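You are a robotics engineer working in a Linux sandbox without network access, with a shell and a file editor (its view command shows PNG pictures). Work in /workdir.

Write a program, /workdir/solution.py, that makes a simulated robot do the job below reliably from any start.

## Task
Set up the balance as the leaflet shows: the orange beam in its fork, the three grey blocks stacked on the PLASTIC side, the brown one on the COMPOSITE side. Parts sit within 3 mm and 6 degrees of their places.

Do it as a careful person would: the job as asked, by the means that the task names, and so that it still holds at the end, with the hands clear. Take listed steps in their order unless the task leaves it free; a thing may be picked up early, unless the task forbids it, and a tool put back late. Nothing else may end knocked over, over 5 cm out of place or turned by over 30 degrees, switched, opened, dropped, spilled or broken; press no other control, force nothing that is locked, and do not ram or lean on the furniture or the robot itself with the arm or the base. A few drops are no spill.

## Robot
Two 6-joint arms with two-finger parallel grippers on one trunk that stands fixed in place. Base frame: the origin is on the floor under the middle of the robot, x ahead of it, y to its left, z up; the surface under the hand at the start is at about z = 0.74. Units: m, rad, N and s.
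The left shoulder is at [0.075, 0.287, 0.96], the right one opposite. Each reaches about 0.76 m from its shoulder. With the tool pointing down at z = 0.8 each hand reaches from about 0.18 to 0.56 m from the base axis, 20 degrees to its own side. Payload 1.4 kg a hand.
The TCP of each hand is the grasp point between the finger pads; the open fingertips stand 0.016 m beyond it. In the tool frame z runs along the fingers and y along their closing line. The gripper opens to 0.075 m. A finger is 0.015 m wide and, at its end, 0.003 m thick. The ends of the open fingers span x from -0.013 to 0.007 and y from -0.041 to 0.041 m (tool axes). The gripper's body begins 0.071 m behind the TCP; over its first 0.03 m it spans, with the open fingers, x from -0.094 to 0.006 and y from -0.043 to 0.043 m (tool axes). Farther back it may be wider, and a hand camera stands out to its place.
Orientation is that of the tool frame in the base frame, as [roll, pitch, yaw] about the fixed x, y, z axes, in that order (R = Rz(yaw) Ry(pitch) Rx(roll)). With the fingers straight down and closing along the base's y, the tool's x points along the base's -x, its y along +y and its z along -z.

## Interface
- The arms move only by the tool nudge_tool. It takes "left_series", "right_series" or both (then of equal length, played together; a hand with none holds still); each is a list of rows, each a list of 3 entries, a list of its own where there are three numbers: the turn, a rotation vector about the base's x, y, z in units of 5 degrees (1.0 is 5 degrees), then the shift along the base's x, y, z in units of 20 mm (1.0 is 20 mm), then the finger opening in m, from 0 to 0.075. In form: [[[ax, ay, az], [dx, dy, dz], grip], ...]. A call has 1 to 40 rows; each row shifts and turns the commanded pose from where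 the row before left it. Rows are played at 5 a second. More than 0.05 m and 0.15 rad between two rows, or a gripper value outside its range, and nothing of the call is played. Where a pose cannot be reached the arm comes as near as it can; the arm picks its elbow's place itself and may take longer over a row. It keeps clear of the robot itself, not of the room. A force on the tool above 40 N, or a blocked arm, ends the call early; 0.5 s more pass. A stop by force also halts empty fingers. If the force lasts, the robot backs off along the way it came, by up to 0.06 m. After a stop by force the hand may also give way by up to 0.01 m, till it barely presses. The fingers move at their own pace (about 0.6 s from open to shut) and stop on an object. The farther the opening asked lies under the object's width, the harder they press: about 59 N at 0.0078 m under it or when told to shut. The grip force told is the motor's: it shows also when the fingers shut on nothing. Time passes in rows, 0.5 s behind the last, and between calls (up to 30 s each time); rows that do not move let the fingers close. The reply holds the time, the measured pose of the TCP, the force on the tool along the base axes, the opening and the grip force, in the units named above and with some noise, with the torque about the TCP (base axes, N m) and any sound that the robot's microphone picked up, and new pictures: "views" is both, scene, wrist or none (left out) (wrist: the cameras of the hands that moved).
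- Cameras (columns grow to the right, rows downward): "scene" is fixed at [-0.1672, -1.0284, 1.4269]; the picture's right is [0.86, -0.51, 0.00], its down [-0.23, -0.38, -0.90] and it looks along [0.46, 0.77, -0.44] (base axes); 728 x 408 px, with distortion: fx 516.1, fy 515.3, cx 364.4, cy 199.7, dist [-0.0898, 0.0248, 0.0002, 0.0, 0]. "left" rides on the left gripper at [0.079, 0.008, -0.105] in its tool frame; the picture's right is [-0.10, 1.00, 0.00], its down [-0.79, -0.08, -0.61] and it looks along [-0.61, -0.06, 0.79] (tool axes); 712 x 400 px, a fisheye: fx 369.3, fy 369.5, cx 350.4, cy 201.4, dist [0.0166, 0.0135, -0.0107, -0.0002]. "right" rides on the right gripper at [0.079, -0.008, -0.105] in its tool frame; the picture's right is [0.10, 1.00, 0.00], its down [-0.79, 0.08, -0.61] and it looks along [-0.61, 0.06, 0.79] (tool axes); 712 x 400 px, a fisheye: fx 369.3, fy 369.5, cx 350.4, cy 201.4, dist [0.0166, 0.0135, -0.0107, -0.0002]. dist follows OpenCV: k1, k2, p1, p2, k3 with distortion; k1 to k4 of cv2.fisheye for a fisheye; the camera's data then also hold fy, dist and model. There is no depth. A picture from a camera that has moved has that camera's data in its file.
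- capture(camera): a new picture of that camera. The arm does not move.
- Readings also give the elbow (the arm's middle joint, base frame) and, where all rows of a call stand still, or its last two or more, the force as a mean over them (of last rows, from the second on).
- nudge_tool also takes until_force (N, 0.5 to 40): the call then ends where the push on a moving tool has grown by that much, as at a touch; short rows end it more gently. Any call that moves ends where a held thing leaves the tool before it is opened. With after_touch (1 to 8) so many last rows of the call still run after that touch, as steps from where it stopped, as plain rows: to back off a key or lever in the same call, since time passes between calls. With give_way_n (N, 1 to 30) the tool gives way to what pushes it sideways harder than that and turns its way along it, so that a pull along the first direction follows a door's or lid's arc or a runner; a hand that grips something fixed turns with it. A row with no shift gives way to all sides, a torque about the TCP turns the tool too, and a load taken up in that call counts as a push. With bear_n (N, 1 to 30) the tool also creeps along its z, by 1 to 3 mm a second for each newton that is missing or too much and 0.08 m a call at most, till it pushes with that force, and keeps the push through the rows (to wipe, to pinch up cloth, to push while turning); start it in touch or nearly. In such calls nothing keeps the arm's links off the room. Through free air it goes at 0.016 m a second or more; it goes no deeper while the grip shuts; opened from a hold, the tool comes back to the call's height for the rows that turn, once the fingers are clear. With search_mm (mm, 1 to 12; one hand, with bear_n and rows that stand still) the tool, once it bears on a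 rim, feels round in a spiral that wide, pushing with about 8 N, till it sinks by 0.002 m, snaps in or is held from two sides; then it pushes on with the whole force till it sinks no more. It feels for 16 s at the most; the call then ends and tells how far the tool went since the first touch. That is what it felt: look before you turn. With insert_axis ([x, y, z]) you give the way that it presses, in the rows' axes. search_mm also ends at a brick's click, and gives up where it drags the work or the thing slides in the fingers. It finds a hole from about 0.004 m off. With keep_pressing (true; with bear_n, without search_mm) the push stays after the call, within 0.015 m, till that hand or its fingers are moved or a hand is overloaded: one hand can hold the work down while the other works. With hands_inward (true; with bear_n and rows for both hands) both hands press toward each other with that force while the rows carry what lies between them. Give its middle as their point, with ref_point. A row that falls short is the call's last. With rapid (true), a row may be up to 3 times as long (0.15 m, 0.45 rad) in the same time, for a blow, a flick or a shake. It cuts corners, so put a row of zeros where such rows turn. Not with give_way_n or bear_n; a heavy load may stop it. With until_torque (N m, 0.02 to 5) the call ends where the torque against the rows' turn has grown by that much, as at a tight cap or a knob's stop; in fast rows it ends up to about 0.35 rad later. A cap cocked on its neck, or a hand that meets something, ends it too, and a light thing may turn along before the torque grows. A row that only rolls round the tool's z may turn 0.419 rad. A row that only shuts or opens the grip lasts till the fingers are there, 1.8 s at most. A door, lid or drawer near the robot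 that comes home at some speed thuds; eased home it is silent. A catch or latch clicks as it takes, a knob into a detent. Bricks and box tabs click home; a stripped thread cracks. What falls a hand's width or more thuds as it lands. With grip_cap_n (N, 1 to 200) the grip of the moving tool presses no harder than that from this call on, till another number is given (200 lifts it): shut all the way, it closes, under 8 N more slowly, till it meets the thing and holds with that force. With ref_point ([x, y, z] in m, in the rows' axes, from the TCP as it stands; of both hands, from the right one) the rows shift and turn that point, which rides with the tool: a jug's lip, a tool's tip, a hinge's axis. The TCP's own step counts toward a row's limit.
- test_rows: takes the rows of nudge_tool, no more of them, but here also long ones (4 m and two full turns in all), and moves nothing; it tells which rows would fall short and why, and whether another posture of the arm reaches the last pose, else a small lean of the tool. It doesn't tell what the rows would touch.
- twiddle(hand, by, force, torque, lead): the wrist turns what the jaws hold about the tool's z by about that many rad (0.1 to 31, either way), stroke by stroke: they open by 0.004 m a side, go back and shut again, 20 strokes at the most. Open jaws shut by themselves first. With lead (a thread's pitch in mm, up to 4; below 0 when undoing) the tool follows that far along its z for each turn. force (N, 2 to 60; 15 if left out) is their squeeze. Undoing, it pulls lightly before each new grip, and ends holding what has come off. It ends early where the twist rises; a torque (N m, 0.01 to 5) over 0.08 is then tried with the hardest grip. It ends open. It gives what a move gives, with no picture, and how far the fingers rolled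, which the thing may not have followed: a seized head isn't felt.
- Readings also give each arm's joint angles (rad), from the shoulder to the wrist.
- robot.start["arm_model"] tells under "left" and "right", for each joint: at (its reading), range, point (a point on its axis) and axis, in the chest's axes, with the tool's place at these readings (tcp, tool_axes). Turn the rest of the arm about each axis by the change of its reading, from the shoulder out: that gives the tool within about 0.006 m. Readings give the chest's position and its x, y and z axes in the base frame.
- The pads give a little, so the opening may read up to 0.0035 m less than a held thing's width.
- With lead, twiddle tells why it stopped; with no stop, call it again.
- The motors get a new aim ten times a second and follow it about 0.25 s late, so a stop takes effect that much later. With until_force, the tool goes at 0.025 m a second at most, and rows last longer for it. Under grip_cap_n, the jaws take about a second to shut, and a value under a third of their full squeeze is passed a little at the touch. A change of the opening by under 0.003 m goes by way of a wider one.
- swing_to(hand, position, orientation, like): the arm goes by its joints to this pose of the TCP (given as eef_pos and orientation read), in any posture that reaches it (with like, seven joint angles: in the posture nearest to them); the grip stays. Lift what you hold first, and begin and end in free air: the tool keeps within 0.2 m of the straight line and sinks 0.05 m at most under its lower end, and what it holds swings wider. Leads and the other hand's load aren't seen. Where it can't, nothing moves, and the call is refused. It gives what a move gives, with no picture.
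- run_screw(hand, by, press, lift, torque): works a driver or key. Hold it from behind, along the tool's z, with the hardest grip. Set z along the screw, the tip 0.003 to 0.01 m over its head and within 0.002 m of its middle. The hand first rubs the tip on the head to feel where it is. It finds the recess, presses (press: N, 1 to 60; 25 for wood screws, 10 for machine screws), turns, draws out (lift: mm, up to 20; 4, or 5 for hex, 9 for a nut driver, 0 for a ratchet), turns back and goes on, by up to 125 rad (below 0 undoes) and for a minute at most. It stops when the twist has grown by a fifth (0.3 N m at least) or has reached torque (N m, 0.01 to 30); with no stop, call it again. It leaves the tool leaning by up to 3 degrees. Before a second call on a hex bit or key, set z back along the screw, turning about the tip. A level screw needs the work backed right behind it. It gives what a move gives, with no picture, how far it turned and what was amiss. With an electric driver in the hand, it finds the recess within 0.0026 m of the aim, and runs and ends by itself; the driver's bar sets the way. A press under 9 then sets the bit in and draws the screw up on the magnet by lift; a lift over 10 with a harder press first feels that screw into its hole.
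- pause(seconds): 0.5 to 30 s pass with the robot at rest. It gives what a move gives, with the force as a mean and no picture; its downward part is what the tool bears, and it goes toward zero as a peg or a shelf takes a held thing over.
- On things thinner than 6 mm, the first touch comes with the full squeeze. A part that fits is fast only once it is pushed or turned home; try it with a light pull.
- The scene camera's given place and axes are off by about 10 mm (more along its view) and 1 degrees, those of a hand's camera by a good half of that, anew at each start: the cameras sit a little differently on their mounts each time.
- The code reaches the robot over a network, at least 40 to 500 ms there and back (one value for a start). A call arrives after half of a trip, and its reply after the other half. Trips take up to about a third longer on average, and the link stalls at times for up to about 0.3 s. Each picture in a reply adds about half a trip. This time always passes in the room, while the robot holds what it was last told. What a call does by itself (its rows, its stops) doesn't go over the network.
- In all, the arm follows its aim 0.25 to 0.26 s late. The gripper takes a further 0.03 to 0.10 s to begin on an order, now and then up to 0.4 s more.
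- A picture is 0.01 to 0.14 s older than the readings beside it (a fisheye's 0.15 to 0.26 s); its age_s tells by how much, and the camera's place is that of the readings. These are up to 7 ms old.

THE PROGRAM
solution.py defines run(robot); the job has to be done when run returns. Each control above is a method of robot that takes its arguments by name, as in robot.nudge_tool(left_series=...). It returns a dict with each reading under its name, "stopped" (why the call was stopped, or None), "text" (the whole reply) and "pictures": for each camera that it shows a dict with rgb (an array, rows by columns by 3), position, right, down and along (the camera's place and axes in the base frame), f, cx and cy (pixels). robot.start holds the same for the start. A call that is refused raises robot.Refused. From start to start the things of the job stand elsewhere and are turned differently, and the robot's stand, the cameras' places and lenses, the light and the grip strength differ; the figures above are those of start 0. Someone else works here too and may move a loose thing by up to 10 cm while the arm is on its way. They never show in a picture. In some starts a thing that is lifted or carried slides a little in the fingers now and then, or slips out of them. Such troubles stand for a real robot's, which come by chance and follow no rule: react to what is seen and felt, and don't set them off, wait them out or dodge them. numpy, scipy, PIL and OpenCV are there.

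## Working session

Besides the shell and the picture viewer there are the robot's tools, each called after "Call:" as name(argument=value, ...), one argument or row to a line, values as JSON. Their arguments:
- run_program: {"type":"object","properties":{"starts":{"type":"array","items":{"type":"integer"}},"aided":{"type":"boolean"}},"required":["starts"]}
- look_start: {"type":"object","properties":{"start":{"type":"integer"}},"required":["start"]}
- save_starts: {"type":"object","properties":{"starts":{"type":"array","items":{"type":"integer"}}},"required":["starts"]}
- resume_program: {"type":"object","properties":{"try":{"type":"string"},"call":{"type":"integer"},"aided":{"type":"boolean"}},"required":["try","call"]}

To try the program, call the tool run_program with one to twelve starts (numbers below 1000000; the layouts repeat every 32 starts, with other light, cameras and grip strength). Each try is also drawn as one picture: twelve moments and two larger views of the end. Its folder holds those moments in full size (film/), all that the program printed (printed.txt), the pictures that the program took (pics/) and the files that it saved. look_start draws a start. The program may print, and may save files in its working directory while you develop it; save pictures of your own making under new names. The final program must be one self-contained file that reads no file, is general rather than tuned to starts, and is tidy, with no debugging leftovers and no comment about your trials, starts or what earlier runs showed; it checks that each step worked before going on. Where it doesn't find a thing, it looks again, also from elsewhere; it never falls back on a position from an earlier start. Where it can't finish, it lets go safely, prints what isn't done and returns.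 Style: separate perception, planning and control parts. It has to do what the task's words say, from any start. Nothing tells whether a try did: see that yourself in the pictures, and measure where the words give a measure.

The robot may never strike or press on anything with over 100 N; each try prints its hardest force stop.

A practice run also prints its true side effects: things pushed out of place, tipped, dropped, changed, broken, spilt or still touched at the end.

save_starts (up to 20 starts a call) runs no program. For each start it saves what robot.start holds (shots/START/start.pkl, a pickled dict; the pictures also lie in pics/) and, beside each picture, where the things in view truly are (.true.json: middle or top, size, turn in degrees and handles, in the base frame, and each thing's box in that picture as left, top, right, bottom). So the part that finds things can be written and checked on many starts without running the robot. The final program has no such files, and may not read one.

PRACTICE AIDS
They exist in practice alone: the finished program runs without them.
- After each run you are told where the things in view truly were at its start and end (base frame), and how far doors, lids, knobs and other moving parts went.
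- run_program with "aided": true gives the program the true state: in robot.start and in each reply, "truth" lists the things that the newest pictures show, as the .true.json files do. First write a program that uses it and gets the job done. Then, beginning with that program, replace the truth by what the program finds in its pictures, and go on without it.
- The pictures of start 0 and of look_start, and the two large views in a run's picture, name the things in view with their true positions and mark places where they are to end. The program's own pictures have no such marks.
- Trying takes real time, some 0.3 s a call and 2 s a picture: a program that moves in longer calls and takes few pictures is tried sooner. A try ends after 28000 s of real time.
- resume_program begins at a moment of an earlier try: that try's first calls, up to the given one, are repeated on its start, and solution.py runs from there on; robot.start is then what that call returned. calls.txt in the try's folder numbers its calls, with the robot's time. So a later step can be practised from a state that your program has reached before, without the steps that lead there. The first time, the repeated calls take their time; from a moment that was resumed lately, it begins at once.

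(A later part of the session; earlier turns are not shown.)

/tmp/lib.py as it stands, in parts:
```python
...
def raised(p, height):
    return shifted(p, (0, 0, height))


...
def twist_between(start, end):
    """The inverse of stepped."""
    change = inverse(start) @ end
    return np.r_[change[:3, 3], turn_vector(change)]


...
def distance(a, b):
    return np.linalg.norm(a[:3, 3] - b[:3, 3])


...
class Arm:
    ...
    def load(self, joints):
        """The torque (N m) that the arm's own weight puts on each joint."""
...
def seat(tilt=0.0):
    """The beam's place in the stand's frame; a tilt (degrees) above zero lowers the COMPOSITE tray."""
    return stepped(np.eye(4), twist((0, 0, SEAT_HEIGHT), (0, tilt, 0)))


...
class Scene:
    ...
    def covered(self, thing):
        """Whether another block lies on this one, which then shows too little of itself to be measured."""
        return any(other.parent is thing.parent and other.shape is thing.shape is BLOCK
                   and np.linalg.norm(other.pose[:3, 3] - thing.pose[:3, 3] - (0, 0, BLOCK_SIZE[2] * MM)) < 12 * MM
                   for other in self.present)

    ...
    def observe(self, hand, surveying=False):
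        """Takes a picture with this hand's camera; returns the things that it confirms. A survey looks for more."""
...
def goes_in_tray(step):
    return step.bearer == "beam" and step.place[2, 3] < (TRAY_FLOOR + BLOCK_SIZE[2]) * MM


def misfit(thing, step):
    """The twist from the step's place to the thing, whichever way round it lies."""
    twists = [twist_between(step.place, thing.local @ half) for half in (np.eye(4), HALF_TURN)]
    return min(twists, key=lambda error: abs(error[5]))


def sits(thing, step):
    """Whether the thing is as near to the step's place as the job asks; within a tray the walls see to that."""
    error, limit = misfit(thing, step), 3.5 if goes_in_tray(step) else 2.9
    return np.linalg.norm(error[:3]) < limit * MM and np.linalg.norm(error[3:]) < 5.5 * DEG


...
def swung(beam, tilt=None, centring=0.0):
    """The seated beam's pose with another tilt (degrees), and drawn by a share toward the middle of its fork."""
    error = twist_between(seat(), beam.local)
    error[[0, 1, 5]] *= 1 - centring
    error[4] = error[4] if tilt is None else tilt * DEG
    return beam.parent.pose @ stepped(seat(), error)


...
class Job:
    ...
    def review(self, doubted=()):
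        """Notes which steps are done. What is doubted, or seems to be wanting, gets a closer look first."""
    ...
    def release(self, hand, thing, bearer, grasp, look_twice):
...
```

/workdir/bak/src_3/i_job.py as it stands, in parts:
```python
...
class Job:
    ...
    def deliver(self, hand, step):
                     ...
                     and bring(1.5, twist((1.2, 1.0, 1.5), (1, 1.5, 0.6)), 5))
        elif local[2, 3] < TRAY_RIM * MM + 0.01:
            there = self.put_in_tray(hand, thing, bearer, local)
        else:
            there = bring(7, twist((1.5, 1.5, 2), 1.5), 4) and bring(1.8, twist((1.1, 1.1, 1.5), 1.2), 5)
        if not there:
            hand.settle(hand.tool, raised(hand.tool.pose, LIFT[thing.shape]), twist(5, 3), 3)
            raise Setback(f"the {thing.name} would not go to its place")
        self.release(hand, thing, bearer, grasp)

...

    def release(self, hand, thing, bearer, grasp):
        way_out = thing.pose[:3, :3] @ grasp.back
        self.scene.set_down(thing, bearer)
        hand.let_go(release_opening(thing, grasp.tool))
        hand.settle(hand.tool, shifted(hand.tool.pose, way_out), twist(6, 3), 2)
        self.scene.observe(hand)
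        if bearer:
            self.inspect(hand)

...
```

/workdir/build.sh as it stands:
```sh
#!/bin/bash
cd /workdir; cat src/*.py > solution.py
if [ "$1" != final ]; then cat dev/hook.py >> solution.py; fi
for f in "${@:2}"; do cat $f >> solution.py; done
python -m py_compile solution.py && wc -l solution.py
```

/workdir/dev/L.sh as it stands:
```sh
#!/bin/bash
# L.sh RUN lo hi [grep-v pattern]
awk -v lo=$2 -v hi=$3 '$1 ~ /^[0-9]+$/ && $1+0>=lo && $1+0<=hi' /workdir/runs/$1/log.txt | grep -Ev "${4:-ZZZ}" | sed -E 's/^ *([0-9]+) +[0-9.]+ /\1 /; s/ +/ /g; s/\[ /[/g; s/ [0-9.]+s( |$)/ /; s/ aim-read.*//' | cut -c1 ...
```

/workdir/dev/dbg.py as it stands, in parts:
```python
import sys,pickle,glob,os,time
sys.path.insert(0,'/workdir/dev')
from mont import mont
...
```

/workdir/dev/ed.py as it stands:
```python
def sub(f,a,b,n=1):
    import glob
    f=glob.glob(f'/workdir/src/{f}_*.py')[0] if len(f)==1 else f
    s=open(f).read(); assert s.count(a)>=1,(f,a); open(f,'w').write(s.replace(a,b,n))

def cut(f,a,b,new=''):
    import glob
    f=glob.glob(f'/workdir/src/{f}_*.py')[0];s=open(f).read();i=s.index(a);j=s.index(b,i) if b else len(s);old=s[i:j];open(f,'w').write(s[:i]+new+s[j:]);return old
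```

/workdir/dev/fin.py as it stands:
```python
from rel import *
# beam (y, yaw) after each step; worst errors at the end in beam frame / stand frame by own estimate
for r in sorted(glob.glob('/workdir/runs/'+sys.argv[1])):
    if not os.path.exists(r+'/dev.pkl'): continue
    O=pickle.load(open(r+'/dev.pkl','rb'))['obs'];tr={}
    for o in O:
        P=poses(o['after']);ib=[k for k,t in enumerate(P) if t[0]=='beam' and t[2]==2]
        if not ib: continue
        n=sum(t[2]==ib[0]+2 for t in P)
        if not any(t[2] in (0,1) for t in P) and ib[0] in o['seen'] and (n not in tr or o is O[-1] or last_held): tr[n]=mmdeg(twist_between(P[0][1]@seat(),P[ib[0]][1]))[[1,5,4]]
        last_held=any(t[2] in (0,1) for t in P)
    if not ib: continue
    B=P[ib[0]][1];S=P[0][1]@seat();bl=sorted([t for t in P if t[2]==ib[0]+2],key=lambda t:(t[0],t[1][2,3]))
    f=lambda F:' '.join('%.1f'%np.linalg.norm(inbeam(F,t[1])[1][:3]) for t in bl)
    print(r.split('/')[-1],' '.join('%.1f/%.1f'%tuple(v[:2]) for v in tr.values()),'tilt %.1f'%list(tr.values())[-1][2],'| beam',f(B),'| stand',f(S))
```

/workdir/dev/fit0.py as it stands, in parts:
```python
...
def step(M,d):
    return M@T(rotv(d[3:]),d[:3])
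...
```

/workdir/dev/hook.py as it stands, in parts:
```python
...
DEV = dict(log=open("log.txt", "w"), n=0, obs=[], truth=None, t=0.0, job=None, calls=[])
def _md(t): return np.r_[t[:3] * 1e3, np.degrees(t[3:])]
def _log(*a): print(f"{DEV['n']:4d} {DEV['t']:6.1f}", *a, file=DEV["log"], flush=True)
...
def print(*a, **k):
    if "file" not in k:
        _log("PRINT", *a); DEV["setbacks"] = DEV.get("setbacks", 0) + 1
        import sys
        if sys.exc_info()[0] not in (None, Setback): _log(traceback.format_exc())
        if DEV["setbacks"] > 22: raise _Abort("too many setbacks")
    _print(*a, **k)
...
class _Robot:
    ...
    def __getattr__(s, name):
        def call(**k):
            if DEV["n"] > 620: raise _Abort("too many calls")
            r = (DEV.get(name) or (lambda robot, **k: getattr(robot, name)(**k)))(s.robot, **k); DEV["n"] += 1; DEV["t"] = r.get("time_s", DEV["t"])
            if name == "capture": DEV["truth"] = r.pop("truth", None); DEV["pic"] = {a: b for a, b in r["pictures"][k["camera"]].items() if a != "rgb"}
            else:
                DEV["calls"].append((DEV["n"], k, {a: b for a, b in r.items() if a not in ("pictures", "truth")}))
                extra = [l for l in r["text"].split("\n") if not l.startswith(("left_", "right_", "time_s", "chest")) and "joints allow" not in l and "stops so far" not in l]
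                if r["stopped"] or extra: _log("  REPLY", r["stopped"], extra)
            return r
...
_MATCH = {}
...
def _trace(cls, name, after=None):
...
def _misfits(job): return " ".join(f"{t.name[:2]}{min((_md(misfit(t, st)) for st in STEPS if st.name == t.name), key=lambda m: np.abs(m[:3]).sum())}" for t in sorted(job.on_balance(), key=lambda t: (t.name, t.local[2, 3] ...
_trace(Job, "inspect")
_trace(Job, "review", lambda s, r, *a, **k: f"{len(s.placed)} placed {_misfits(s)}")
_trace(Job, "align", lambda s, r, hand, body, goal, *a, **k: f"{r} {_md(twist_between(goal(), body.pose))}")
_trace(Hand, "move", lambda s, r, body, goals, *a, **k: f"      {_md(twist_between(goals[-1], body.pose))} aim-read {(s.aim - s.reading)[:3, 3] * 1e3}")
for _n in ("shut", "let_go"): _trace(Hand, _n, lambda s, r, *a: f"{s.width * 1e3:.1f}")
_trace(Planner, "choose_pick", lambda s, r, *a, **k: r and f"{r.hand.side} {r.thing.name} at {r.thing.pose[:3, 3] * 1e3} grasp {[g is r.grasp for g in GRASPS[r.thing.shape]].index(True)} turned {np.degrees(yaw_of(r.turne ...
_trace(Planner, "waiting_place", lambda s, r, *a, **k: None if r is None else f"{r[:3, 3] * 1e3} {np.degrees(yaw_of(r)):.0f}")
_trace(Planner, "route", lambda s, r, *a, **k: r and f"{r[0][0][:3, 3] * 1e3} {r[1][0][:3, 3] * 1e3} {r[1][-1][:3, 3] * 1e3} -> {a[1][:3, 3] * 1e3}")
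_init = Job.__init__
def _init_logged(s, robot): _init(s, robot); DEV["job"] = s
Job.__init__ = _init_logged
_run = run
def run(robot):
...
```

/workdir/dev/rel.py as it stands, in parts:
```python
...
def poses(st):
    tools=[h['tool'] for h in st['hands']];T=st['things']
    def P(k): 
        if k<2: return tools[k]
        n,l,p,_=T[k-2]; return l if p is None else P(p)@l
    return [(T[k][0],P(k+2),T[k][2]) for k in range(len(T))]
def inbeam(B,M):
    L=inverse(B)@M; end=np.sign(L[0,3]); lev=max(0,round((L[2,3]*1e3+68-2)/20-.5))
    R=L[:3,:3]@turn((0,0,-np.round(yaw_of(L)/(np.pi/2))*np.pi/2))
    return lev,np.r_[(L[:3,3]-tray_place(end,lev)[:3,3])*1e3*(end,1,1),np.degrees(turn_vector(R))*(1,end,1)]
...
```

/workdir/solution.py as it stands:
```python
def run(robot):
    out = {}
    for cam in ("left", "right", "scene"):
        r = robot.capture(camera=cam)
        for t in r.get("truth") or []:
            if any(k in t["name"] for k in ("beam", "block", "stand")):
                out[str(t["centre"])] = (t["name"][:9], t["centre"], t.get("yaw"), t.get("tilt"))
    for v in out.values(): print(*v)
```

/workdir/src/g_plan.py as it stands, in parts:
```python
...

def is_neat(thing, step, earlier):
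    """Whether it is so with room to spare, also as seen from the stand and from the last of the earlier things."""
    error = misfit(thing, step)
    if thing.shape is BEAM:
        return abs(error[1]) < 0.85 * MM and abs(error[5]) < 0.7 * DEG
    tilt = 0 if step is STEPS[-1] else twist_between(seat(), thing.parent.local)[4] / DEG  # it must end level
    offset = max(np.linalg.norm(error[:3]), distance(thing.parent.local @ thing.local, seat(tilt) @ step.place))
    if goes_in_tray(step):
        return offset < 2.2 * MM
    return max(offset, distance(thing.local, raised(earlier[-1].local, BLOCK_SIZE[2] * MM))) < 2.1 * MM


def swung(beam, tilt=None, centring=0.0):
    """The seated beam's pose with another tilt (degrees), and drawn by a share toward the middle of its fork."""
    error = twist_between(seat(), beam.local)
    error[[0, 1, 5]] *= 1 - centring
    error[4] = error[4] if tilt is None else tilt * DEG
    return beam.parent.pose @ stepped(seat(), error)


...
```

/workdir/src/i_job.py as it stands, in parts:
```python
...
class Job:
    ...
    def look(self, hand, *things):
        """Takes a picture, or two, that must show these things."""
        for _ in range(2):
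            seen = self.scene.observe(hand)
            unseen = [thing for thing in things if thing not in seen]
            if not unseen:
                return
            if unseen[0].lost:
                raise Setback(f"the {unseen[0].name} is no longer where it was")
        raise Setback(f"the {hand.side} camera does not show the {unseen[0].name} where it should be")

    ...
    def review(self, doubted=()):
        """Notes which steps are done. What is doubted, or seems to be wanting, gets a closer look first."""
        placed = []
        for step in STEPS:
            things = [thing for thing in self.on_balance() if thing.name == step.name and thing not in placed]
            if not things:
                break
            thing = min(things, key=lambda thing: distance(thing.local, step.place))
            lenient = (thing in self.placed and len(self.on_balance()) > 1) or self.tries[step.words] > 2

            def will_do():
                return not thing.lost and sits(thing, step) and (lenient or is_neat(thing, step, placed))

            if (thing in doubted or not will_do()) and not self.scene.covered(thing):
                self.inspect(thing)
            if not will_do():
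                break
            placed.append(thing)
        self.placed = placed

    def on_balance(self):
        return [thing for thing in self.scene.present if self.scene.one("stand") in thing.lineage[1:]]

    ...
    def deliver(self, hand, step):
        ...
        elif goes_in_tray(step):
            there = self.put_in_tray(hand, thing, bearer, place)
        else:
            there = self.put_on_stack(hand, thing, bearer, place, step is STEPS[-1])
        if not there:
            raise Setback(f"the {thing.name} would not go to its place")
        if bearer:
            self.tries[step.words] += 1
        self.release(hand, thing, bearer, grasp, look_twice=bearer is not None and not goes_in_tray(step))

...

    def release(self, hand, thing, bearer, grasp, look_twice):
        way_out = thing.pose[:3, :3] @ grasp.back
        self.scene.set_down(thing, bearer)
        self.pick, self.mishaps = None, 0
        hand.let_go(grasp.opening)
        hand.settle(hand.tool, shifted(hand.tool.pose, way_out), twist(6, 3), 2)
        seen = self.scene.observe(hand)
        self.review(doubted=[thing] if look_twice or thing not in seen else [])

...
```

```bash
cd /workdir && cp bak/final_3.py solution.py && export OMP_NUM_THREADS=1; cd dev; for g in '026*' '027*' '028*' '031*' '032*'; do python fin.py "$g" 2>&1 | tail -12; done; cd ..; dev/L.sh 034_start232 100 146 "move"
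```

```text
026_start160 0.1/0.0 0.0/-0.1 0.1/-0.4 -0.1/-0.4 0.2/-0.4 tilt -0.0 | beam 1.7 1.1 2.0 0.9 | stand 2.4 0.8 1.0 0.4
026_start162 -0.7/0.2 -0.8/0.4 -0.8/0.1 -0.5/0.1 -0.8/0.0 tilt -0.4 | beam 0.9 0.9 1.0 0.9 | stand 2.0 1.9 1.8 0.7
026_start163 -0.2/-0.3 -0.2/0.5 -0.2/-0.2 -0.1/-0.3 -0.2/-0.1 tilt -0.4 | beam 0.9 0.6 1.8 0.6 | stand 1.4 1.1 2.1 0.9
026_start164 -0.3/-0.1 -0.6/0.1 -0.6/-0.4 -0.8/-0.2 -0.3/-0.2 tilt -0.3 | beam 1.5 1.1 0.8 0.5 | stand 2.0 1.2 1.1 1.0
026_start165 -0.3/-1.4 -0.2/0.4 -0.1/-0.0 -0.2/-0.1 0.2/-0.1 tilt -0.4 | beam 1.1 1.0 0.8 0.2 | stand 1.7 1.1 1.1 0.9
026_start167 -0.1/-0.1 -0.0/-0.4 0.2/-0.3 -1.0/-0.0 0.1/-0.1 tilt 0.1 | beam 0.9 0.7 1.8 1.1 | stand 0.7 0.9 1.5 1.1
026_start168 0.1/-0.2 0.1/0.1 -0.1/0.1 -0.1/0.1 0.0/0.1 tilt 0.1 | beam 0.4 0.5 1.0 0.3 | stand 0.5 0.7 1.1 0.7
026_start169 0.2/0.2 -0.1/-0.3 -0.2/-0.5 -0.4/-0.4 -0.2/-0.1 tilt 0.2 | beam 1.5 1.1 1.4 1.1 | stand 1.9 1.6 1.6 1.8
026_start170 -0.7/0.3 -0.4/0.3 -0.3/0.0 -0.4/0.1 -0.4/-0.2 tilt -0.2 | beam 2.3 1.6 1.3 0.8 | stand 3.3 1.8 1.3 1.0
026_start171 -0.5/-0.2 -0.7/0.4 -0.7/-0.2 -0.9/-0.3 -0.6/0.0 tilt -0.2 | beam 1.2 1.0 0.5 0.8 | stand 1.6 1.6 1.0 1.1
026_start179 0.2/-0.0 0.3/-0.3 -0.1/-0.3 -0.5/-0.1 -0.1/-0.4 tilt 0.1 | beam 1.5 1.2 0.9 1.0 | stand 2.3 1.2 0.8 0.5
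026_start180 1.3/-0.4 0.1/0.3 3.5/-1.8 2.5/-0.7 0.3/-0.4 tilt 0.2 | beam 1.1 1.3 1.5 1.2 | stand 1.5 1.6 0.9 1.5
027_start181 0.3/-0.0 0.3/-0.2 0.0/-0.3 -0.3/-0.1 0.1/-0.3 tilt -0.2 | beam 0.9 0.5 1.5 0.2 | stand 1.6 1.1 1.2 0.8
027_start182 -0.5/0.1 -0.6/0.1 -0.6/-0.2 -0.8/-0.1 -0.2/-0.1 tilt 0.6 | beam 1.4 0.7 0.9 0.1 | stand 2.2 1.3 1.5 1.4
027_start184 -0.1/0.1 -0.2/0.3 -0.3/-0.4 -0.4/-0.4 -0.2/-0.5 tilt -0.3 | beam 0.4 0.9 1.9 0.8 | stand 1.0 0.8 1.3 0.5
027_start185 0.9/-0.3 0.8/-0.0 2.0/-0.6 -0.3/-0.1 0.6/-0.2 tilt 0.1 | beam 1.4 1.1 1.2 1.2 | stand 1.2 0.6 1.0 1.1
027_start186 -0.3/-0.1 -0.4/-0.1 -0.9/-0.1 -0.8/-0.3 -0.5/-0.4 tilt -0.2 | beam 0.7 0.7 1.1 1.0 | stand 1.9 0.5 1.6 1.5
027_start188 -0.7/0.0 -1.2/0.7 -1.2/0.1 -1.4/0.1 -1.1/0.4 tilt 0.1 | beam 1.2 0.6 0.5 0.9 | stand 0.8 2.4 2.4 1.3
027_start189 -0.1/0.1 -0.3/0.2 -0.1/-0.2 -0.3/-0.2 0.1/-0.2 tilt -0.2 | beam 1.2 0.5 1.1 0.6 | stand 1.6 1.0 1.2 0.9
027_start190 -0.4/0.1 -0.7/0.2 -0.2/-0.5 -0.9/-0.1 -0.7/-0.0 tilt 0.1 | beam 1.6 0.5 1.0 1.7 | stand 2.3 0.3 0.7 0.9
027_start193 -0.5/0.0 -0.7/0.3 -0.7/-0.1 -1.0/0.1 -0.9/-0.1 tilt 0.1 | beam 1.7 0.5 0.8 0.6 | stand 2.6 1.1 1.3 1.0
027_start196 -0.7/0.2 -0.6/0.3 -0.6/-0.4 -0.6/-0.4 -0.5/-0.0 tilt 0.3 | beam 0.8 0.8 0.6 1.3 | stand 1.2 1.7 1.3 0.8
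027_start197 -0.3/-0.1 -0.6/0.3 -0.4/-0.4 -0.5/-0.5 -0.2/-0.6 tilt 1.4 | beam 0.9 0.8 1.7 2.1 | stand 3.8 3.0 2.9 3.4
027_start198 0.1/0.3 0.1/0.1 0.1/0.3 0.2/0.3 0.0/0.2 tilt -0.2 | beam 1.6 0.7 0.5 0.6 | stand 1.4 0.8 0.3 1.3
028_start182 -0.4/0.0 -0.3/0.2 -0.6/-0.2 -0.9/-0.2 -0.2/-0.1 tilt 0.3 | beam 1.1 0.5 1.4 1.1 | stand 1.6 0.9 1.4 1.2
028_start183 2.7/-1.3 -0.4/0.3 -0.6/-0.1 -0.8/0.1 -0.3/0.1 tilt 0.2 | beam 1.5 0.9 1.5 1.6 | stand 1.6 1.3 1.5 2.0
028_start187 0.1/0.1 -0.1/0.2 -0.0/-0.4 -0.2/-0.2 -0.2/-0.0 tilt -0.0 | beam 0.8 0.5 0.9 0.8 | stand 1.3 1.0 1.0 1.4
028_start191 -0.4/0.2 -0.8/0.4 -0.6/-0.3 -1.0/-0.8 -0.4/-0.1 tilt 0.1 | beam 0.6 0.5 1.6 2.0 | stand 0.4 0.3 1.5 2.0
028_start192 0.1/-0.2 0.2/0.2 0.1/-0.1 -0.2/-0.2 0.1/-0.1 tilt -0.3 | beam 1.5 0.4 0.9 0.6 | stand 2.0 0.6 0.6 0.9
028_start194 -0.7/0.0 -1.0/0.1 -1.1/-0.3 -0.4/-0.7 -1.0/-0.2 tilt 0.0 | beam 1.4 0.6 0.9 0.5 | stand 2.9 1.1 1.7 0.7
028_start197 0.3/-0.1 -0.0/0.5 -0.1/0.1 -0.1/0.1 0.1/0.0 tilt -0.1 | beam 0.6 0.6 0.7 1.0 | stand 1.0 0.4 0.8 1.3
028_start199 -0.5/-0.0 -0.4/-0.1 0.4/-0.3 -0.2/-0.3 0.1/-0.1 tilt -0.1 | beam 0.6 1.2 0.9 0.3 | stand 0.8 1.1 0.8 0.1
028_start37 -0.1/-0.1 -0.1/0.1 -0.1/-0.0 -0.3/-0.0 -0.1/-0.0 tilt -0.3 | beam 2.0 0.7 1.2 0.5 | stand 2.4 0.8 1.2 1.0
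028_start64 0.4/-0.1 -0.2/-0.1 0.1/-0.1 0.0/-0.1 0.4/0.0 tilt 0.2 | beam 1.4 0.4 1.2 0.9 | stand 1.1 0.7 0.9 1.2
028_start69 -0.7/0.0 -1.3/0.2 -1.0/0.2 -1.1/0.2 -0.9/0.1 tilt -0.4 | beam 0.7 0.8 1.0 0.3 | stand 1.4 1.1 1.8 1.4
028_start84 0.1/0.1 -0.0/0.3 2.8/-1.8 -0.3/-0.3 -0.1/-0.4 tilt 0.1 | beam 1.5 0.9 0.8 1.1 | stand 1.8 0.8 0.7 1.7
031_start1015 -0.2/0.3 1.0/0.2 tilt 3.7 | beam 0.7 | stand 9.2
031_start1047 4.7/-1.7 -0.8/0.6 -0.6/-0.2 -0.7/-0.4 -0.7/-0.1 tilt -0.3 | beam 0.7 0.2 0.8 0.4 | stand 1.6 0.6 1.3 0.9
031_start1079 4.8/-2.0 0.1/0.3 0.1/-0.0 0.0/-0.1 0.0/-0.1 tilt 0.1 | beam 0.9 0.8 1.6 0.6 | stand 1.1 1.0 1.5 0.4
031_start215 1.9/-0.3 0.1/0.2 0.3/-0.0 0.0/-0.0 -0.1/-0.0 tilt -0.0 | beam 1.2 0.7 1.4 0.4 | stand 1.3 0.6 1.4 0.5
031_start23 4.2/-1.5 0.5/0.1 0.7/-0.3 0.5/-0.4 0.7/-0.2 tilt -0.1 | beam 0.8 1.2 1.8 1.8 | stand 0.9 0.3 0.7 0.7
031_start55 0.9/-0.7 0.3/0.3 0.2/-0.1 -0.0/-0.1 0.0/-0.2 tilt 0.1 | beam 0.7 0.6 1.7 1.2 | stand 1.2 0.8 1.7 0.9
032_start1015 4.4/-1.8 -0.6/0.4 -0.5/-0.5 0.2/-0.7 -0.3/-0.6 tilt 0.0 | beam 0.6 1.0 1.7 0.6 | stand 1.8 0.3 0.7 0.6
032_start163 0.4/-0.2 0.3/0.1 0.3/-0.2 0.3/-0.4 0.4/-0.4 tilt 0.5 | beam 0.8 0.8 0.6 0.4 | stand 1.2 1.4 2.0 1.6
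032_start186 -0.1/-0.1 -0.1/-0.1 -0.3/-0.1 -0.9/-0.1 -0.2/-0.2 tilt -0.2 | beam 1.9 1.0 1.4 0.5 | stand 2.5 1.0 1.4 0.8
032_start198 -0.1/0.0 0.0/0.2 -0.1/-0.2 -0.1/-0.3 -0.2/-0.2 tilt -0.2 | beam 1.5 0.4 0.5 0.9 | stand 2.2 1.0 0.9 0.7
101 look l [-1.2 -0.5 0.2 0.1 -0.2 -0.1] st:0.97/377 be:0.97/247 gr:1.00/100 br:0.76/25 | beam [-0.3 0.2 0.2 0. 3.8 -0.9] load [0.6 -0.1 28.4 -0.8 -0.7 1.1] inhand [11.7 -0.1 -6. -0.9 0.8 -1.1]
103 look l [-0.2 -0.1 -0.1 0. -0. 0. ] st:0.98/376 be:0.97/237 gr:1.00/99 br:0.75/28 | beam [-0.2 0.1 0.2 0.1 3.8 -0.9] load [-0.1 1. 26. -0.6 -0.6 0.5] inhand [11.9 -0.1 -6.1 -0.9 0.7 -0.9]
103 align True [-0.1 1. 1. -0.6 -0.6 0.5] 
103 put_in_tray left grey beam 
105 look l [0.1 0.1 0. 0. 0. -0. ] st:0.99/387 be:0.97/232 gr:1.00/98 br:0.84/37 | beam [-0.2 0.1 0.2 0.1 3.9 -0.8] load [-0.6 -1.9 15.6 -4.1 4.3 -0.1] inhand [12.1 -0.1 -6. -0.9 0.7 -0.8]
105 align True [0.7 -0.4 -0.4 -0.1 -0.2 -0.1] 
109 look l [-0.4 0.1 -0.1 -0.1 0. -0. ] st:0.98/380 be:0.95/217 gr:0.99/95 br:0.82/28 | beam [-0.2 0.1 0.2 0.1 3.9 -0.9] load [0.9 1. 7.6 -4. 4.5 0.2] inhand [12.4 -0.1 -6. -0.9 0.5 -0.7]
111 look l [-0.3 0.4 0.3 -0.1 -0.1 -0. ] st:0.98/360 be:0.96/189 gr:0.99/76 | beam [-0.2 0.3 0. 0. 3.3 -0.6] load [-0.5 0.4 1.4 0.2 -0.2 0.5] inhand [12.2 -0.1 -6.2 -1. 0.7 -0.8]
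113 look l [0.7 0. 0.5 -0. 0.1 0. ] st:0.99/357 be:0.96/187 gr:1.00/77 | beam [-0.2 0.2 0.1 -0.1 3.3 -0.4] load [-0.3 0.3 1.6 0.6 -0.6 0.4] inhand [12.1 -0.1 -6.4 -1. 0.8 -0.9]
115 look l [0.1 0.1 0. -0.1 -0. 0. ] st:0.98/358 be:0.95/187 gr:0.99/77 | beam [-0.2 0.3 0. -0.1 3.4 -0.4] load [-0.3 0.2 1.6 0.6 -0.7 0.4] inhand [12. -0. -6.5 -1. 0.9 -0.8]
115 release left grey beam 
116 let_go 69.9 
119 look l [0.6 -0.5 -0.2 0.1 0.1 0.2] st:0.96/397 be:0.97/286 gr:0.96/118 br:0.82/55 | beam [-0.2 0. 0.2 0. 3.8 -0.2]
119 inspect brown
119 route [413.4 169.3 843.1] [373.5 167.3 843.1] [394.3 -9. 916.4] -> [423.3 -36.5 916.4] 
119 route [413.4 169.3 843.1] [373.5 167.3 843.1] [394.3 -9. 916.4] -> [423.3 -36.5 916.4] 
122 look l [0.6 -0.4 -0.2 -0.5 0.2 -0. ] st:0.95/186 be:0.95/155 gr:1.00/186 br:0.82/123 gr:0.99/186 | beam [-0.2 0.4 0.1 0.5 3.6 -0.8]
122 review 1 placed be[-0.2 0.4 0.1 0.5 3.6 -0.8] br[-5.5 -1.8 -0. -0.1 -0.2 -3.9] gr[-0.3 0.3 -0.2 0. -0.1 0.1] 
122 fetch the brown block on the COMPOSITE tray
122 waiting_place [485.9 264.5 750. ] 0 
122 choose_pick left grey at [478.8 173.4 788. ] grasp 0 turned 0 
122 route [420.2 -35.6 916.9] [420.2 -35.6 916.9] [430.6 170. 894.2] -> [430.6 170. 844.2] 
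125 look l [-0.6 -0.1 0. 0.5 -0.1 -0. ] st:0.95/369 be:0.94/332 gr:0.99/114 br:0.85/67 | beam [-0.3 -0.1 0.3 0.1 3.8 -0.4]
127 look l [-0.3 0.6 0.1 -0. -0.2 -0.1] st:0.98/396 be:0.96/295 gr:0.98/118 br:0.79/42 | beam [-0.2 0.1 0.1 0. 3.8 -0.3]
127 align True [-0.3 0.9 -0. 0.2 0.1 0.4] 
130 look l [0.3 -0.1 -0.6 0. 0.2 0. ] st:0.98/317 be:0.98/245 gr:1.00/109 | beam [-0.2 0.2 0.1 0. 3.9 -0.3]
130 align True [-0.3 -0.3 -0.1 0.3 0.2 0.4] 
130 take left grey 
131 shut 44.1 
133 look l [0.1 0.1 0.9 0. -0.1 0. ] st:0.99/357 be:0.97/252 gr:0.99/102 | beam [-0.1 -0. 0.2 -0.1 3.8 -0.1] inhand [-2.4 0.3 -0.5 0.5 -0.1 0.6]
133 deliver left the brown block on the COMPOSITE tray
133 waiting_place [485.9 264.5 750. ] 0 
133 route [447.1 171. 828.7] [367.1 169.5 841.5] [455. 264.9 841.5] -> [455. 264.9 791.5] 
135 look l [-0.6 -1. -1.4 0.1 0.1 -0.2] st:0.99/236 be:1.00/240 gr:0.98/102 | beam [-0.3 -0.3 0.3 -0.1 3.9 -0.2] inhand [-2.7 0.3 -0.3 0.6 -0.1 0.6]
137 look l [-0.4 0.9 0.2 0.1 -0.1 -0. ] st:0.98/178 be:0.95/219 gr:0.88/102 | beam [0.4 0.5 0.5 -0.2 3.4 -0.4] inhand [-2.6 0.4 -0.3 0.8 -0.1 0.5]
137 align True [-0.5 0.8 -1.1 0.3 -0.5 0.3] 
139 look l [-0.1 -0.4 0.7 0.2 -0. -0. ] st:0.96/152 be:0.97/189 gr:0.99/103 | beam [-0.4 -0.2 0.1 -0.4 3.7 -0.3] inhand [-2.8 0.3 -0.3 0.7 -0.1 0.6]
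139 align True [0.4 0.5 -0.4 -0.1 -0.6 0.3] 
139 release left grey 
140 let_go 69.9 
142 look l [0.3 0.2 0.3 0. 0.1 0.2] st:0.98/252 be:1.00/207 gr:0.94/142 | beam [0.1 0.5 0.3 -0.1 3.5 -0.3]
142 inspect brown
142 route [441. 266.2 808.3] [401. 266.6 823.3] [391.9 -6.9 917.9] -> [420.9 -34.5 917.9] 
142 route [441. 266.2 808.3] [401. 266.6 823.3] [391.9 -6.9 917.9] -> [420.9 -34.5 917.9] 
145 look l [0.3 -0.1 0.2 -0.9 0.1 0. ] st:0.97/194 be:0.98/154 gr:0.99/186 br:0.82/126 gr:1.00/186 | beam [-0.1 0.3 0.2 0.3 3.7 -0.4]
145 review 1 placed be[-0.1 0.3 0.2 0.3 3.7 -0.4] br[-5.5 -1.7 -0. -0. -0.1 -3.8] 
145 fetch the brown block on the COMPOSITE tray
145 choose_pick right brown at [472.6 -78.1 772.1] grasp 0 turned 0 
145 route [417.4 -33.2 919.1] [417.4 -33.2 919.1] [287.6 392.6 999.9] -> [287.6 392.6 999.9] 
146 route [290.8 -392.3 1002.5] [290.8 -392.3 1002.5] [424.6 -78.6 878.6] -> [424.6 -78.6 828.6] 
```

```bash
cd /workdir && export OMP_NUM_THREADS=1; dev/L.sh 034_start232 62 100 "move|route|align"; cat dev/rp.py dev/rel.py; cd dev; python - <<'E'
from rel import *
O=pickle.load(open('/workdir/runs/034_start232/dev.pkl','rb'))['obs']
for o in O:
    if 80<=o['n']<=150:
        P=poses(o['after']);B=[t for t in P if t[0]=='beam'][0][1];br=[t for t in P if t[0]=='brown'][0][1]
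        print(o['n'],o['side'],np.round(inbeam(B,br)[1],1),[(t['centre'],t['yaw']) for t in o['truth'] or [] if 'compo' in t['name']])
E
```

```text
62 look r [-0.1 0.2 0.2 -0.1 -0. -0.1] st:0.98/387 be:0.99/267 br:0.86/80 | beam [-0.1 -0.3 0.1 -0.1 0. -0.1] load [-2.1 0.4 22.5 1.1 2.9 1.8] inhand [1. -0.1 -2.6 2.8 -10.3 2. ]
64 look r [-0. -0.3 -0.1 0.1 0. 0. ] st:0.96/340 be:1.00/267 br:0.88/77 | beam [-0.2 -0.1 -0. -0.1 -0. -0.1] load [-0. -0.4 23.4 -0.2 0.8 -0.2] inhand [1. -0.1 -3. 2.7 -11.5 2. ]
64 put_in_tray right brown beam 
67 look r [-0. 0.6 -0.4 -0.1 0.1 0. ] st:0.98/363 be:1.00/262 br:0.83/76 | beam [-0.2 -0.1 -0. -0.1 -0. -0.1] load [-0.7 2.3 17.4 4.1 3.7 -0.4] inhand [1.1 -0.1 -2.8 2.6 -11. 2.1]
70 look r [0.2 0. -0. -0. -0. -0. ] st:0.98/408 be:0.99/230 br:0.84/75 | beam [0.1 -0.3 0.1 0.1 3.8 -0.1] load [1.1 -0.6 4.8 3.7 4.8 -0.1] inhand [1.5 -0.2 -2.7 2.5 -10.9 2.3]
72 look r [-0.4 -0.4 0.1 0.1 -0.1 -0. ] st:0.98/400 be:0.95/222 br:0.93/55 | beam [0.1 -0.2 0. 0.3 3.8 -0.7] load [1.8 1.3 1.5 0.5 0.7 0.9] inhand [0.9 -0.2 -3. 2.5 -11.5 2.2]
74 look r [0.2 0.2 0.1 -0. 0. -0. ] st:0.99/397 be:0.96/218 br:0.87/55 | beam [0. 0. 0.3 1.2 3.9 -1.4] load [2.1 1.9 -0.4 -0.1 1.3 1.6] inhand [0.8 -0.3 -3. 2.4 -11.6 2.2]
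76 look r [0.3 0.6 -0.1 -0.2 0.1 -0.1] st:0.99/399 be:0.97/216 br:0.96/53 | beam [0. 0.1 0.3 1.3 3.9 -1.3] load [2.1 2. -0.7 0.3 1.2 1.7] inhand [0.7 -0.3 -3. 2.4 -11.7 2.2]
78 look r [0.3 -0. 0. 0. 0. 0. ] st:0.99/399 be:0.97/217 br:0.96/53 | beam [0. 0.1 0.3 1.3 3.9 -1.4] load [2.2 2. -0.7 0.3 1.2 1.6] inhand [0.7 -0.3 -3. 2.4 -11.7 2.2]
80 look r [0.1 0. 0.1 0. -0. -0. ] st:0.98/399 be:0.97/219 br:0.94/53 | beam [0. 0.1 0.3 1.2 3.9 -1.4] load [2.3 2. -0.8 0.4 1.3 1.6] inhand [0.7 -0.3 -3. 2.4 -11.7 2.1]
82 look r [-0.1 0. -0. -0. 0. -0. ] st:0.98/399 be:0.97/219 br:0.96/53 | beam [0. 0.1 0.3 1.2 3.8 -1.4] load [2.4 2. -0.8 0.5 1.3 1.6] inhand [0.6 -0.3 -3. 2.4 -11.8 2.1]
82 release right brown beam 
83 let_go 69.7 
85 look r [-0.8 -0.5 0.5 0.2 -0.1 0.1] st:0.98/369 be:0.99/280 br:0.68/118 | beam [-0. 0. 0.2 0.2 3.8 -1. ]
85 review 2 placed be[-0. 0. 0.2 0.2 3.8 -1. ] br[1.1 1. 0.3 0. -0.1 0.8] 
85 fetch grey block 1 on the PLASTIC tray
85 choose_pick left grey at [332.5 27.3 750. ] grasp 0 turned -154 
89 look l [1.1 0.5 0.8 0.4 0.5 0. ] st:0.99/260 be:1.00/163 gr:0.99/128 gr:1.00/181 br:0.73/67 | beam [-0.3 0.4 0.1 0.4 3.7 -1.1]
91 look l [0.5 -0.1 -0.3 -0.1 -0. -0. ] st:0.97/316 be:1.00/138 gr:0.99/181 gr:0.99/157 br:0.79/78 | beam [0.2 0.5 0.1 0.2 3.8 -1. ]
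94 look l [1.1 0.1 0.4 0.1 0.2 0. ] st:1.00/254 be:0.99/102 gr:0.95/146 gr:0.99/157 br:0.75/28 | beam [0.3 0.5 0. 0.2 3.7 -1. ]
94 take left grey 
95 shut 44.8 
97 look l [0.2 0. 0.2 0. -0. -0.1] st:0.99/291 be:0.96/120 gr:0.93/111 gr:0.94/34 br:0.79/75 gr:0.94/18 | beam [-0.3 0.7 -0. 0.4 3.7 -1.3] inhand [10.7 -0.2 -6.3 -2.3 1.2 -4.2]
97 deliver left grey block 1 on the PLASTIC tray
99 look l [-2. 0.3 0.1 0.1 -0.4 0.2] st:0.95/384 be:0.96/217 gr:0.97/101 br:0.89/92 | beam [-0.7 -0.8 0.7 0.1 3.9 -0.8] inhand [11.2 -0.4 -6.1 -1. 1. -1.9]
"""replay helpers: R=Run('012_start2'); sc,hand,H=R.state(n,'after')"""
from dbg import *
globals().update(load())
from PIL import Image
class FakeRobot:
    Refused=ValueError
    def __init__(s,st): s.start=st
    def capture(s,camera): return dict(pictures={camera:s.pic})
class Run:
    def __init__(s,name):
        s.dir=sorted(glob.glob(f'/workdir/runs/{name}'))[-1];d=pickle.load(open(s.dir+'/dev.pkl','rb'));s.__dict__.update(d);s.by={o['n']:o for o in s.obs}
        ns=[int(l.split()[0]) for l in open(s.dir+'/calls.txt') if 'capture' in l];fs=sorted((f for f in glob.glob(s.dir+'/pics/*.png') if '/000_' not in f),key=lambda f:int(f.split('/')[-1].split('_')[0]));s.files=dict(zip(ns,fs))
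    def state(s,n,when='after'):
        o=s.by[n];S=o[when];rb=FakeRobot(s.start);job=Job(rb);H=job.hands;sc=job.scene
        rb.pic=dict(o['pic'],rgb=np.array(Image.open(s.files[n]).convert('RGB')))
        for h,d in zip(H,S['hands']):
            h.tool.local=d['tool'];h.width=d['width'];h.tool.shape=hand_shape(round(d['width']*1e3));h.camera.local=d['cam'];h.reading=d['reading'];h.aim=d['aim'];h.grip=d['grip']
            c=h.calibration;c.errors,c.covariance,c.remainder,c.begun=d['cal'][:4]
        sc.things=[Body(SHAPES[nm],loc,name=nm) for nm,loc,_,_ in S['things']];al=[h.tool for h in H]+sc.things
        for t,(_,_,p,lost) in zip(sc.things,S['things']): t.parent=None if p is None else al[p];t.lost=lost
        if S['ground']: sc.ground=Ground(S['ground'][0]);sc.ground.box=S['ground'][1].copy()
        h=H[o['side']=='right'];s.job=job;s.view=View(rb.pic,h.camera);return sc,h
    def show(s,n,when='after',z=1.5,redo=False,plain=False,gamma=0.7):
        sc,h=s.state(n,'before' if redo else when)
        if redo: sc.observe(h)
        im=np.ascontiguousarray(overlay(s.view,[] if plain else sc.present+[h.tool],z,gamma=gamma));cv2.putText(im,str(n),(5,20),0,0.7,(255,255,0),2);return im
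def sheet(ims,cols=2,out='/tmp/a.png'):
    ims=ims+[ims[0]*0]*(-len(ims)%cols);cv2.imwrite(out,np.vstack([np.hstack(ims[i:i+cols]) for i in range(0,len(ims),cols)])[...,::-1])
if __name__=='__main__':
    R=Run(sys.argv[1]);o=sys.argv[3] if len(sys.argv)>3 else ''
    ns=eval(sys.argv[2]);sheet([R.show(n,'before' if 'b' in o else 'after',z=2.5 if len(ns)==1 else 1.3 if len(ns)<7 else 0.9,redo='r' in o,plain='p' in o) for n in ns],1 if len(ns)==1 else 2 if len(ns)<7 else 3)
from dbg import *
globals().update(load('i'))
np.set_printoptions(precision=1,suppress=True,linewidth=200)
def poses(st):
    tools=[h['tool'] for h in st['hands']];T=st['things']
    def P(k): 
        if k<2: return tools[k]
        n,l,p,_=T[k-2]; return l if p is None else P(p)@l
    return [(T[k][0],P(k+2),T[k][2]) for k in range(len(T))]
def inbeam(B,M):
    L=inverse(B)@M; end=np.sign(L[0,3]); lev=max(0,round((L[2,3]*1e3+68-2)/20-.5))
    R=L[:3,:3]@turn((0,0,-np.round(yaw_of(L)/(np.pi/2))*np.pi/2))
    return lev,np.r_[(L[:3,3]-tray_place(end,lev)[:3,3])*1e3*(end,1,1),np.degrees(turn_vector(R))*(1,end,1)]
if __name__=='__main__':
  rows={}
  for r in sorted(glob.glob('/workdir/runs/'+sys.argv[1])):
    d=pickle.load(open(r+'/dev.pkl','rb'));O=d['obs']
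    for a,b in zip(O,O[1:]):
        A,Bq=poses(a['after']),poses(b['after'])
        if len(A)!=len(Bq): continue
        ib=[k for k,t in enumerate(A) if t[0]=='beam']
        for k,(x,y) in enumerate(zip(A,Bq)):
            if ib and x[2] in (0,1) and y[2]==ib[0]+2:
                l,m=inbeam(A[ib[0]][1],x[1]);l2,m2=inbeam(Bq[ib[0]][1],y[1])
                S=A[0][1]@seat()
                rows.setdefault((x[0],l),[]).append(f"{r[-7:]:8s}{a['n']:4d} {a['side'][0]} held {m} after {m2[[0,1,5]]} d {(m2-m)[:2]} beam {mmdeg(twist_between(S,A[ib[0]][1]))[[1,4,5]]} {mmdeg(twist_between(S,Bq[ib[0]][1]))[[1,4,5]]}")
  for k in rows:
    if len(sys.argv)<3 or str(k[1]) in sys.argv[2]: print(k,'(outward, far, up)');print('\n'.join(rows[k]).replace('[ ','[').replace('  ',' '))
80 right [-2.   2.3 -0.8 -1.3  0.4  1.6] [([0.478, -0.082, 0.776], -93.0)]
82 right [-2.   2.4 -0.8 -1.3  0.5  1.6] [([0.479, -0.082, 0.776], -93.0)]
85 right [-1.   1.1  0.3  0.1  0.   0.8] [([0.479, -0.081, 0.775], -92.0)]
89 left [ 8.6  5.4  0.1  0.2 -0.  -9.8] [([0.479, -0.081, 0.775], -92.0)]
91 left [ 13.4  -1.    0.    0.4  -0.1 -10.8] [([0.479, -0.081, 0.775], -92.0)]
94 left [ 16.2  -1.    0.3   0.   -0.1 -11.6] [([0.479, -0.081, 0.775], -92.0)]
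97 left [ 17.   -0.5   0.    0.5  -0.1 -11.4] [([0.479, -0.081, 0.775], -92.0)]
99 left [  9.1  -1.   -0.1   0.2  -0.1 -13. ] [([0.479, -0.081, 0.775], -92.0)]
101 left [ 10.2  -0.3   0.    0.   -0.  -15.5] [([0.479, -0.081, 0.775], -92.0)]
103 left [ 10.5  -0.3   0.   -0.    0.  -16.1] [([0.479, -0.081, 0.775], -92.0)]
105 left [ 10.6  -1.5  -0.   -0.    0.  -16.5] [([0.479, -0.081, 0.775], -92.0)]
109 left [ 10.6  -1.5   0.1   0.   -0.  -16.5] [([0.478, -0.081, 0.775], -92.0)]
111 left [ 10.6  -1.5   0.1   0.   -0.  -16.5] [([0.479, -0.082, 0.776], -92.0)]
113 left [ 10.6  -1.5   0.1   0.   -0.  -16.5] [([0.48, -0.082, 0.776], -92.0)]
115 left [ 10.6  -1.5   0.1   0.   -0.  -16.5] [([0.48, -0.082, 0.776], -92.0)]
119 left [ 10.6  -1.5  -0.4  -0.1   0.  -16.5] [([0.48, -0.081, 0.775], -92.0)]
122 left [ 1.8 -5.5 -0.   0.2 -0.1 -3.9] [([0.48, -0.081, 0.775], -92.0)]
125 left [  4.4 -10.6   0.1   0.2  -0.1  -8.6] [([0.48, -0.081, 0.775], -92.0)]
127 left [  7.9  -4.2   0.1   0.1  -0.  -13.5] [([0.48, -0.081, 0.775], -92.0)]
130 left [  7.9  -4.2   0.1   0.1  -0.  -13.5] [([0.48, -0.081, 0.775], -92.0)]
133 left [  7.9  -4.2   0.1   0.1  -0.  -13.5] [([0.48, -0.082, 0.775], -91.0)]
135 left [  7.9  -4.2   0.1   0.1  -0.  -13.5] [([0.48, -0.082, 0.775], -91.0)]
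137 left [  7.9  -4.2   0.1   0.1  -0.  -13.5] [([0.48, -0.082, 0.775], -91.0)]
139 left [  7.9  -4.2   0.1   0.1  -0.  -13.5] [([0.48, -0.082, 0.775], -91.0)]
142 left [  7.9  -4.2   0.1   0.1  -0.  -13.5] [([0.48, -0.082, 0.775], -91.0)]
145 left [ 1.7 -5.5 -0.   0.1 -0.  -3.8] [([0.48, -0.082, 0.775], -91.0)]
149 right [ 0.  -7.  -0.1  0.2 -0.  -1.4] [([0.48, -0.082, 0.775], -91.0)]
```

```bash
cd /workdir && python - <<'E'
import sys; sys.path.insert(0,'/workdir/dev')
from ed import *
cut('g','def is_neat(','def swung(','''def is_neat(thing, step, earlier, allowance):
    """Whether it is so with room to spare, also as seen from the stand and from the last of the earlier things.

    The allowance (mm and degrees) is how much of that room may be used up.
    """
    error = misfit(thing, step)
    if thing.shape is BEAM:
        return abs(error[1]) < (0.85 + allowance) * MM and abs(error[5]) < (0.7 + allowance) * DEG
    tilt = 0 if step is STEPS[-1] else twist_between(seat(), thing.parent.local)[4] / DEG  # it must end level
    offset = max(np.linalg.norm(error[:3]), distance(thing.parent.local @ thing.local, seat(tilt) @ step.place))
    if goes_in_tray(step):
        return offset < (2.2 + allowance) * MM
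    return max(offset, distance(thing.local, raised(earlier[-1].local, BLOCK_SIZE[2] * MM))) < (2.1 + allowance) * MM


''')
sub('i','''            lenient = (thing in self.placed and len(self.on_balance()) > 1) or self.tries[step.words] > 2

            def will_do():
                return not thing.lost and sits(thing, step) and (lenient or is_neat(thing, step, placed))
''','''            allowance = self.allowance(thing, step)

            def will_do():
                return not thing.lost and sits(thing, step) and is_neat(thing, step, placed, allowance)
''')
sub('i','''    def on_balance(self):
''','''    def allowance(self, thing, step):
        """Less is asked of a thing once the work has gone on from it, or the step has been done over several times."""
        if self.tries[step.words] > 4 or self.scene.covered(thing):
            return np.inf
        return 0.75 if self.tries[step.words] > 2 or (thing in self.placed and len(self.on_balance()) > 1) else 0.0

    def on_balance(self):
''')
sub('i','self.release(hand, thing, bearer, grasp, look_twice=bearer is not None and not goes_in_tray(step))','self.release(hand, thing, bearer, grasp)')
sub('i','def release(self, hand, thing, bearer, grasp, look_twice):','def release(self, hand, thing, bearer, grasp):')
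sub('i','''        seen = self.scene.observe(hand)
        self.review(doubted=[thing] if look_twice or thing not in seen else [])
''','''        self.scene.observe(hand)
        self.review(doubted=self.on_balance() if bearer else [])
''')
sub('/workdir/dev/hook.py','''_trace(Job, "inspect")
''','''_trace(Job, "inspect")
_is_neat = is_neat
def is_neat(thing, step, earlier, allowance):
    r = _is_neat(thing, step, earlier, allowance); st = ""
    if thing.shape is BLOCK:
        tilt = 0 if step is STEPS[-1] else twist_between(seat(), thing.parent.local)[4] / DEG
        st = (thing.parent.local @ thing.local - seat(tilt) @ step.place)[:3, 3] * 1e3
    tr = [t for t in DEV["truth"] or [] if "centre" in t]
    tr = [(t["centre"], t.get("yaw")) for t in tr if {"beam": "beam", "brown": "compo", "grey": "plastic"}[thing.name] in t["name"] and t["centre"][2] > 0.76]
    _log("  neat", STEPS.index(step) if False else [s.words for s in STEPS].index(step.words), r, allowance, _md(misfit(thing, step)), st, "%.2f/%d" % _MATCH.get(thing, (0, 0)), max(tr, key=lambda t: t[0][2], default=None))
    return r
''')
sub('/workdir/dev/hook.py','DEV["n"] > 620','DEV["n"] > 900')
E
./build.sh dev; awk 'length>120' src/*.py
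```

```text
2065 solution.py
```

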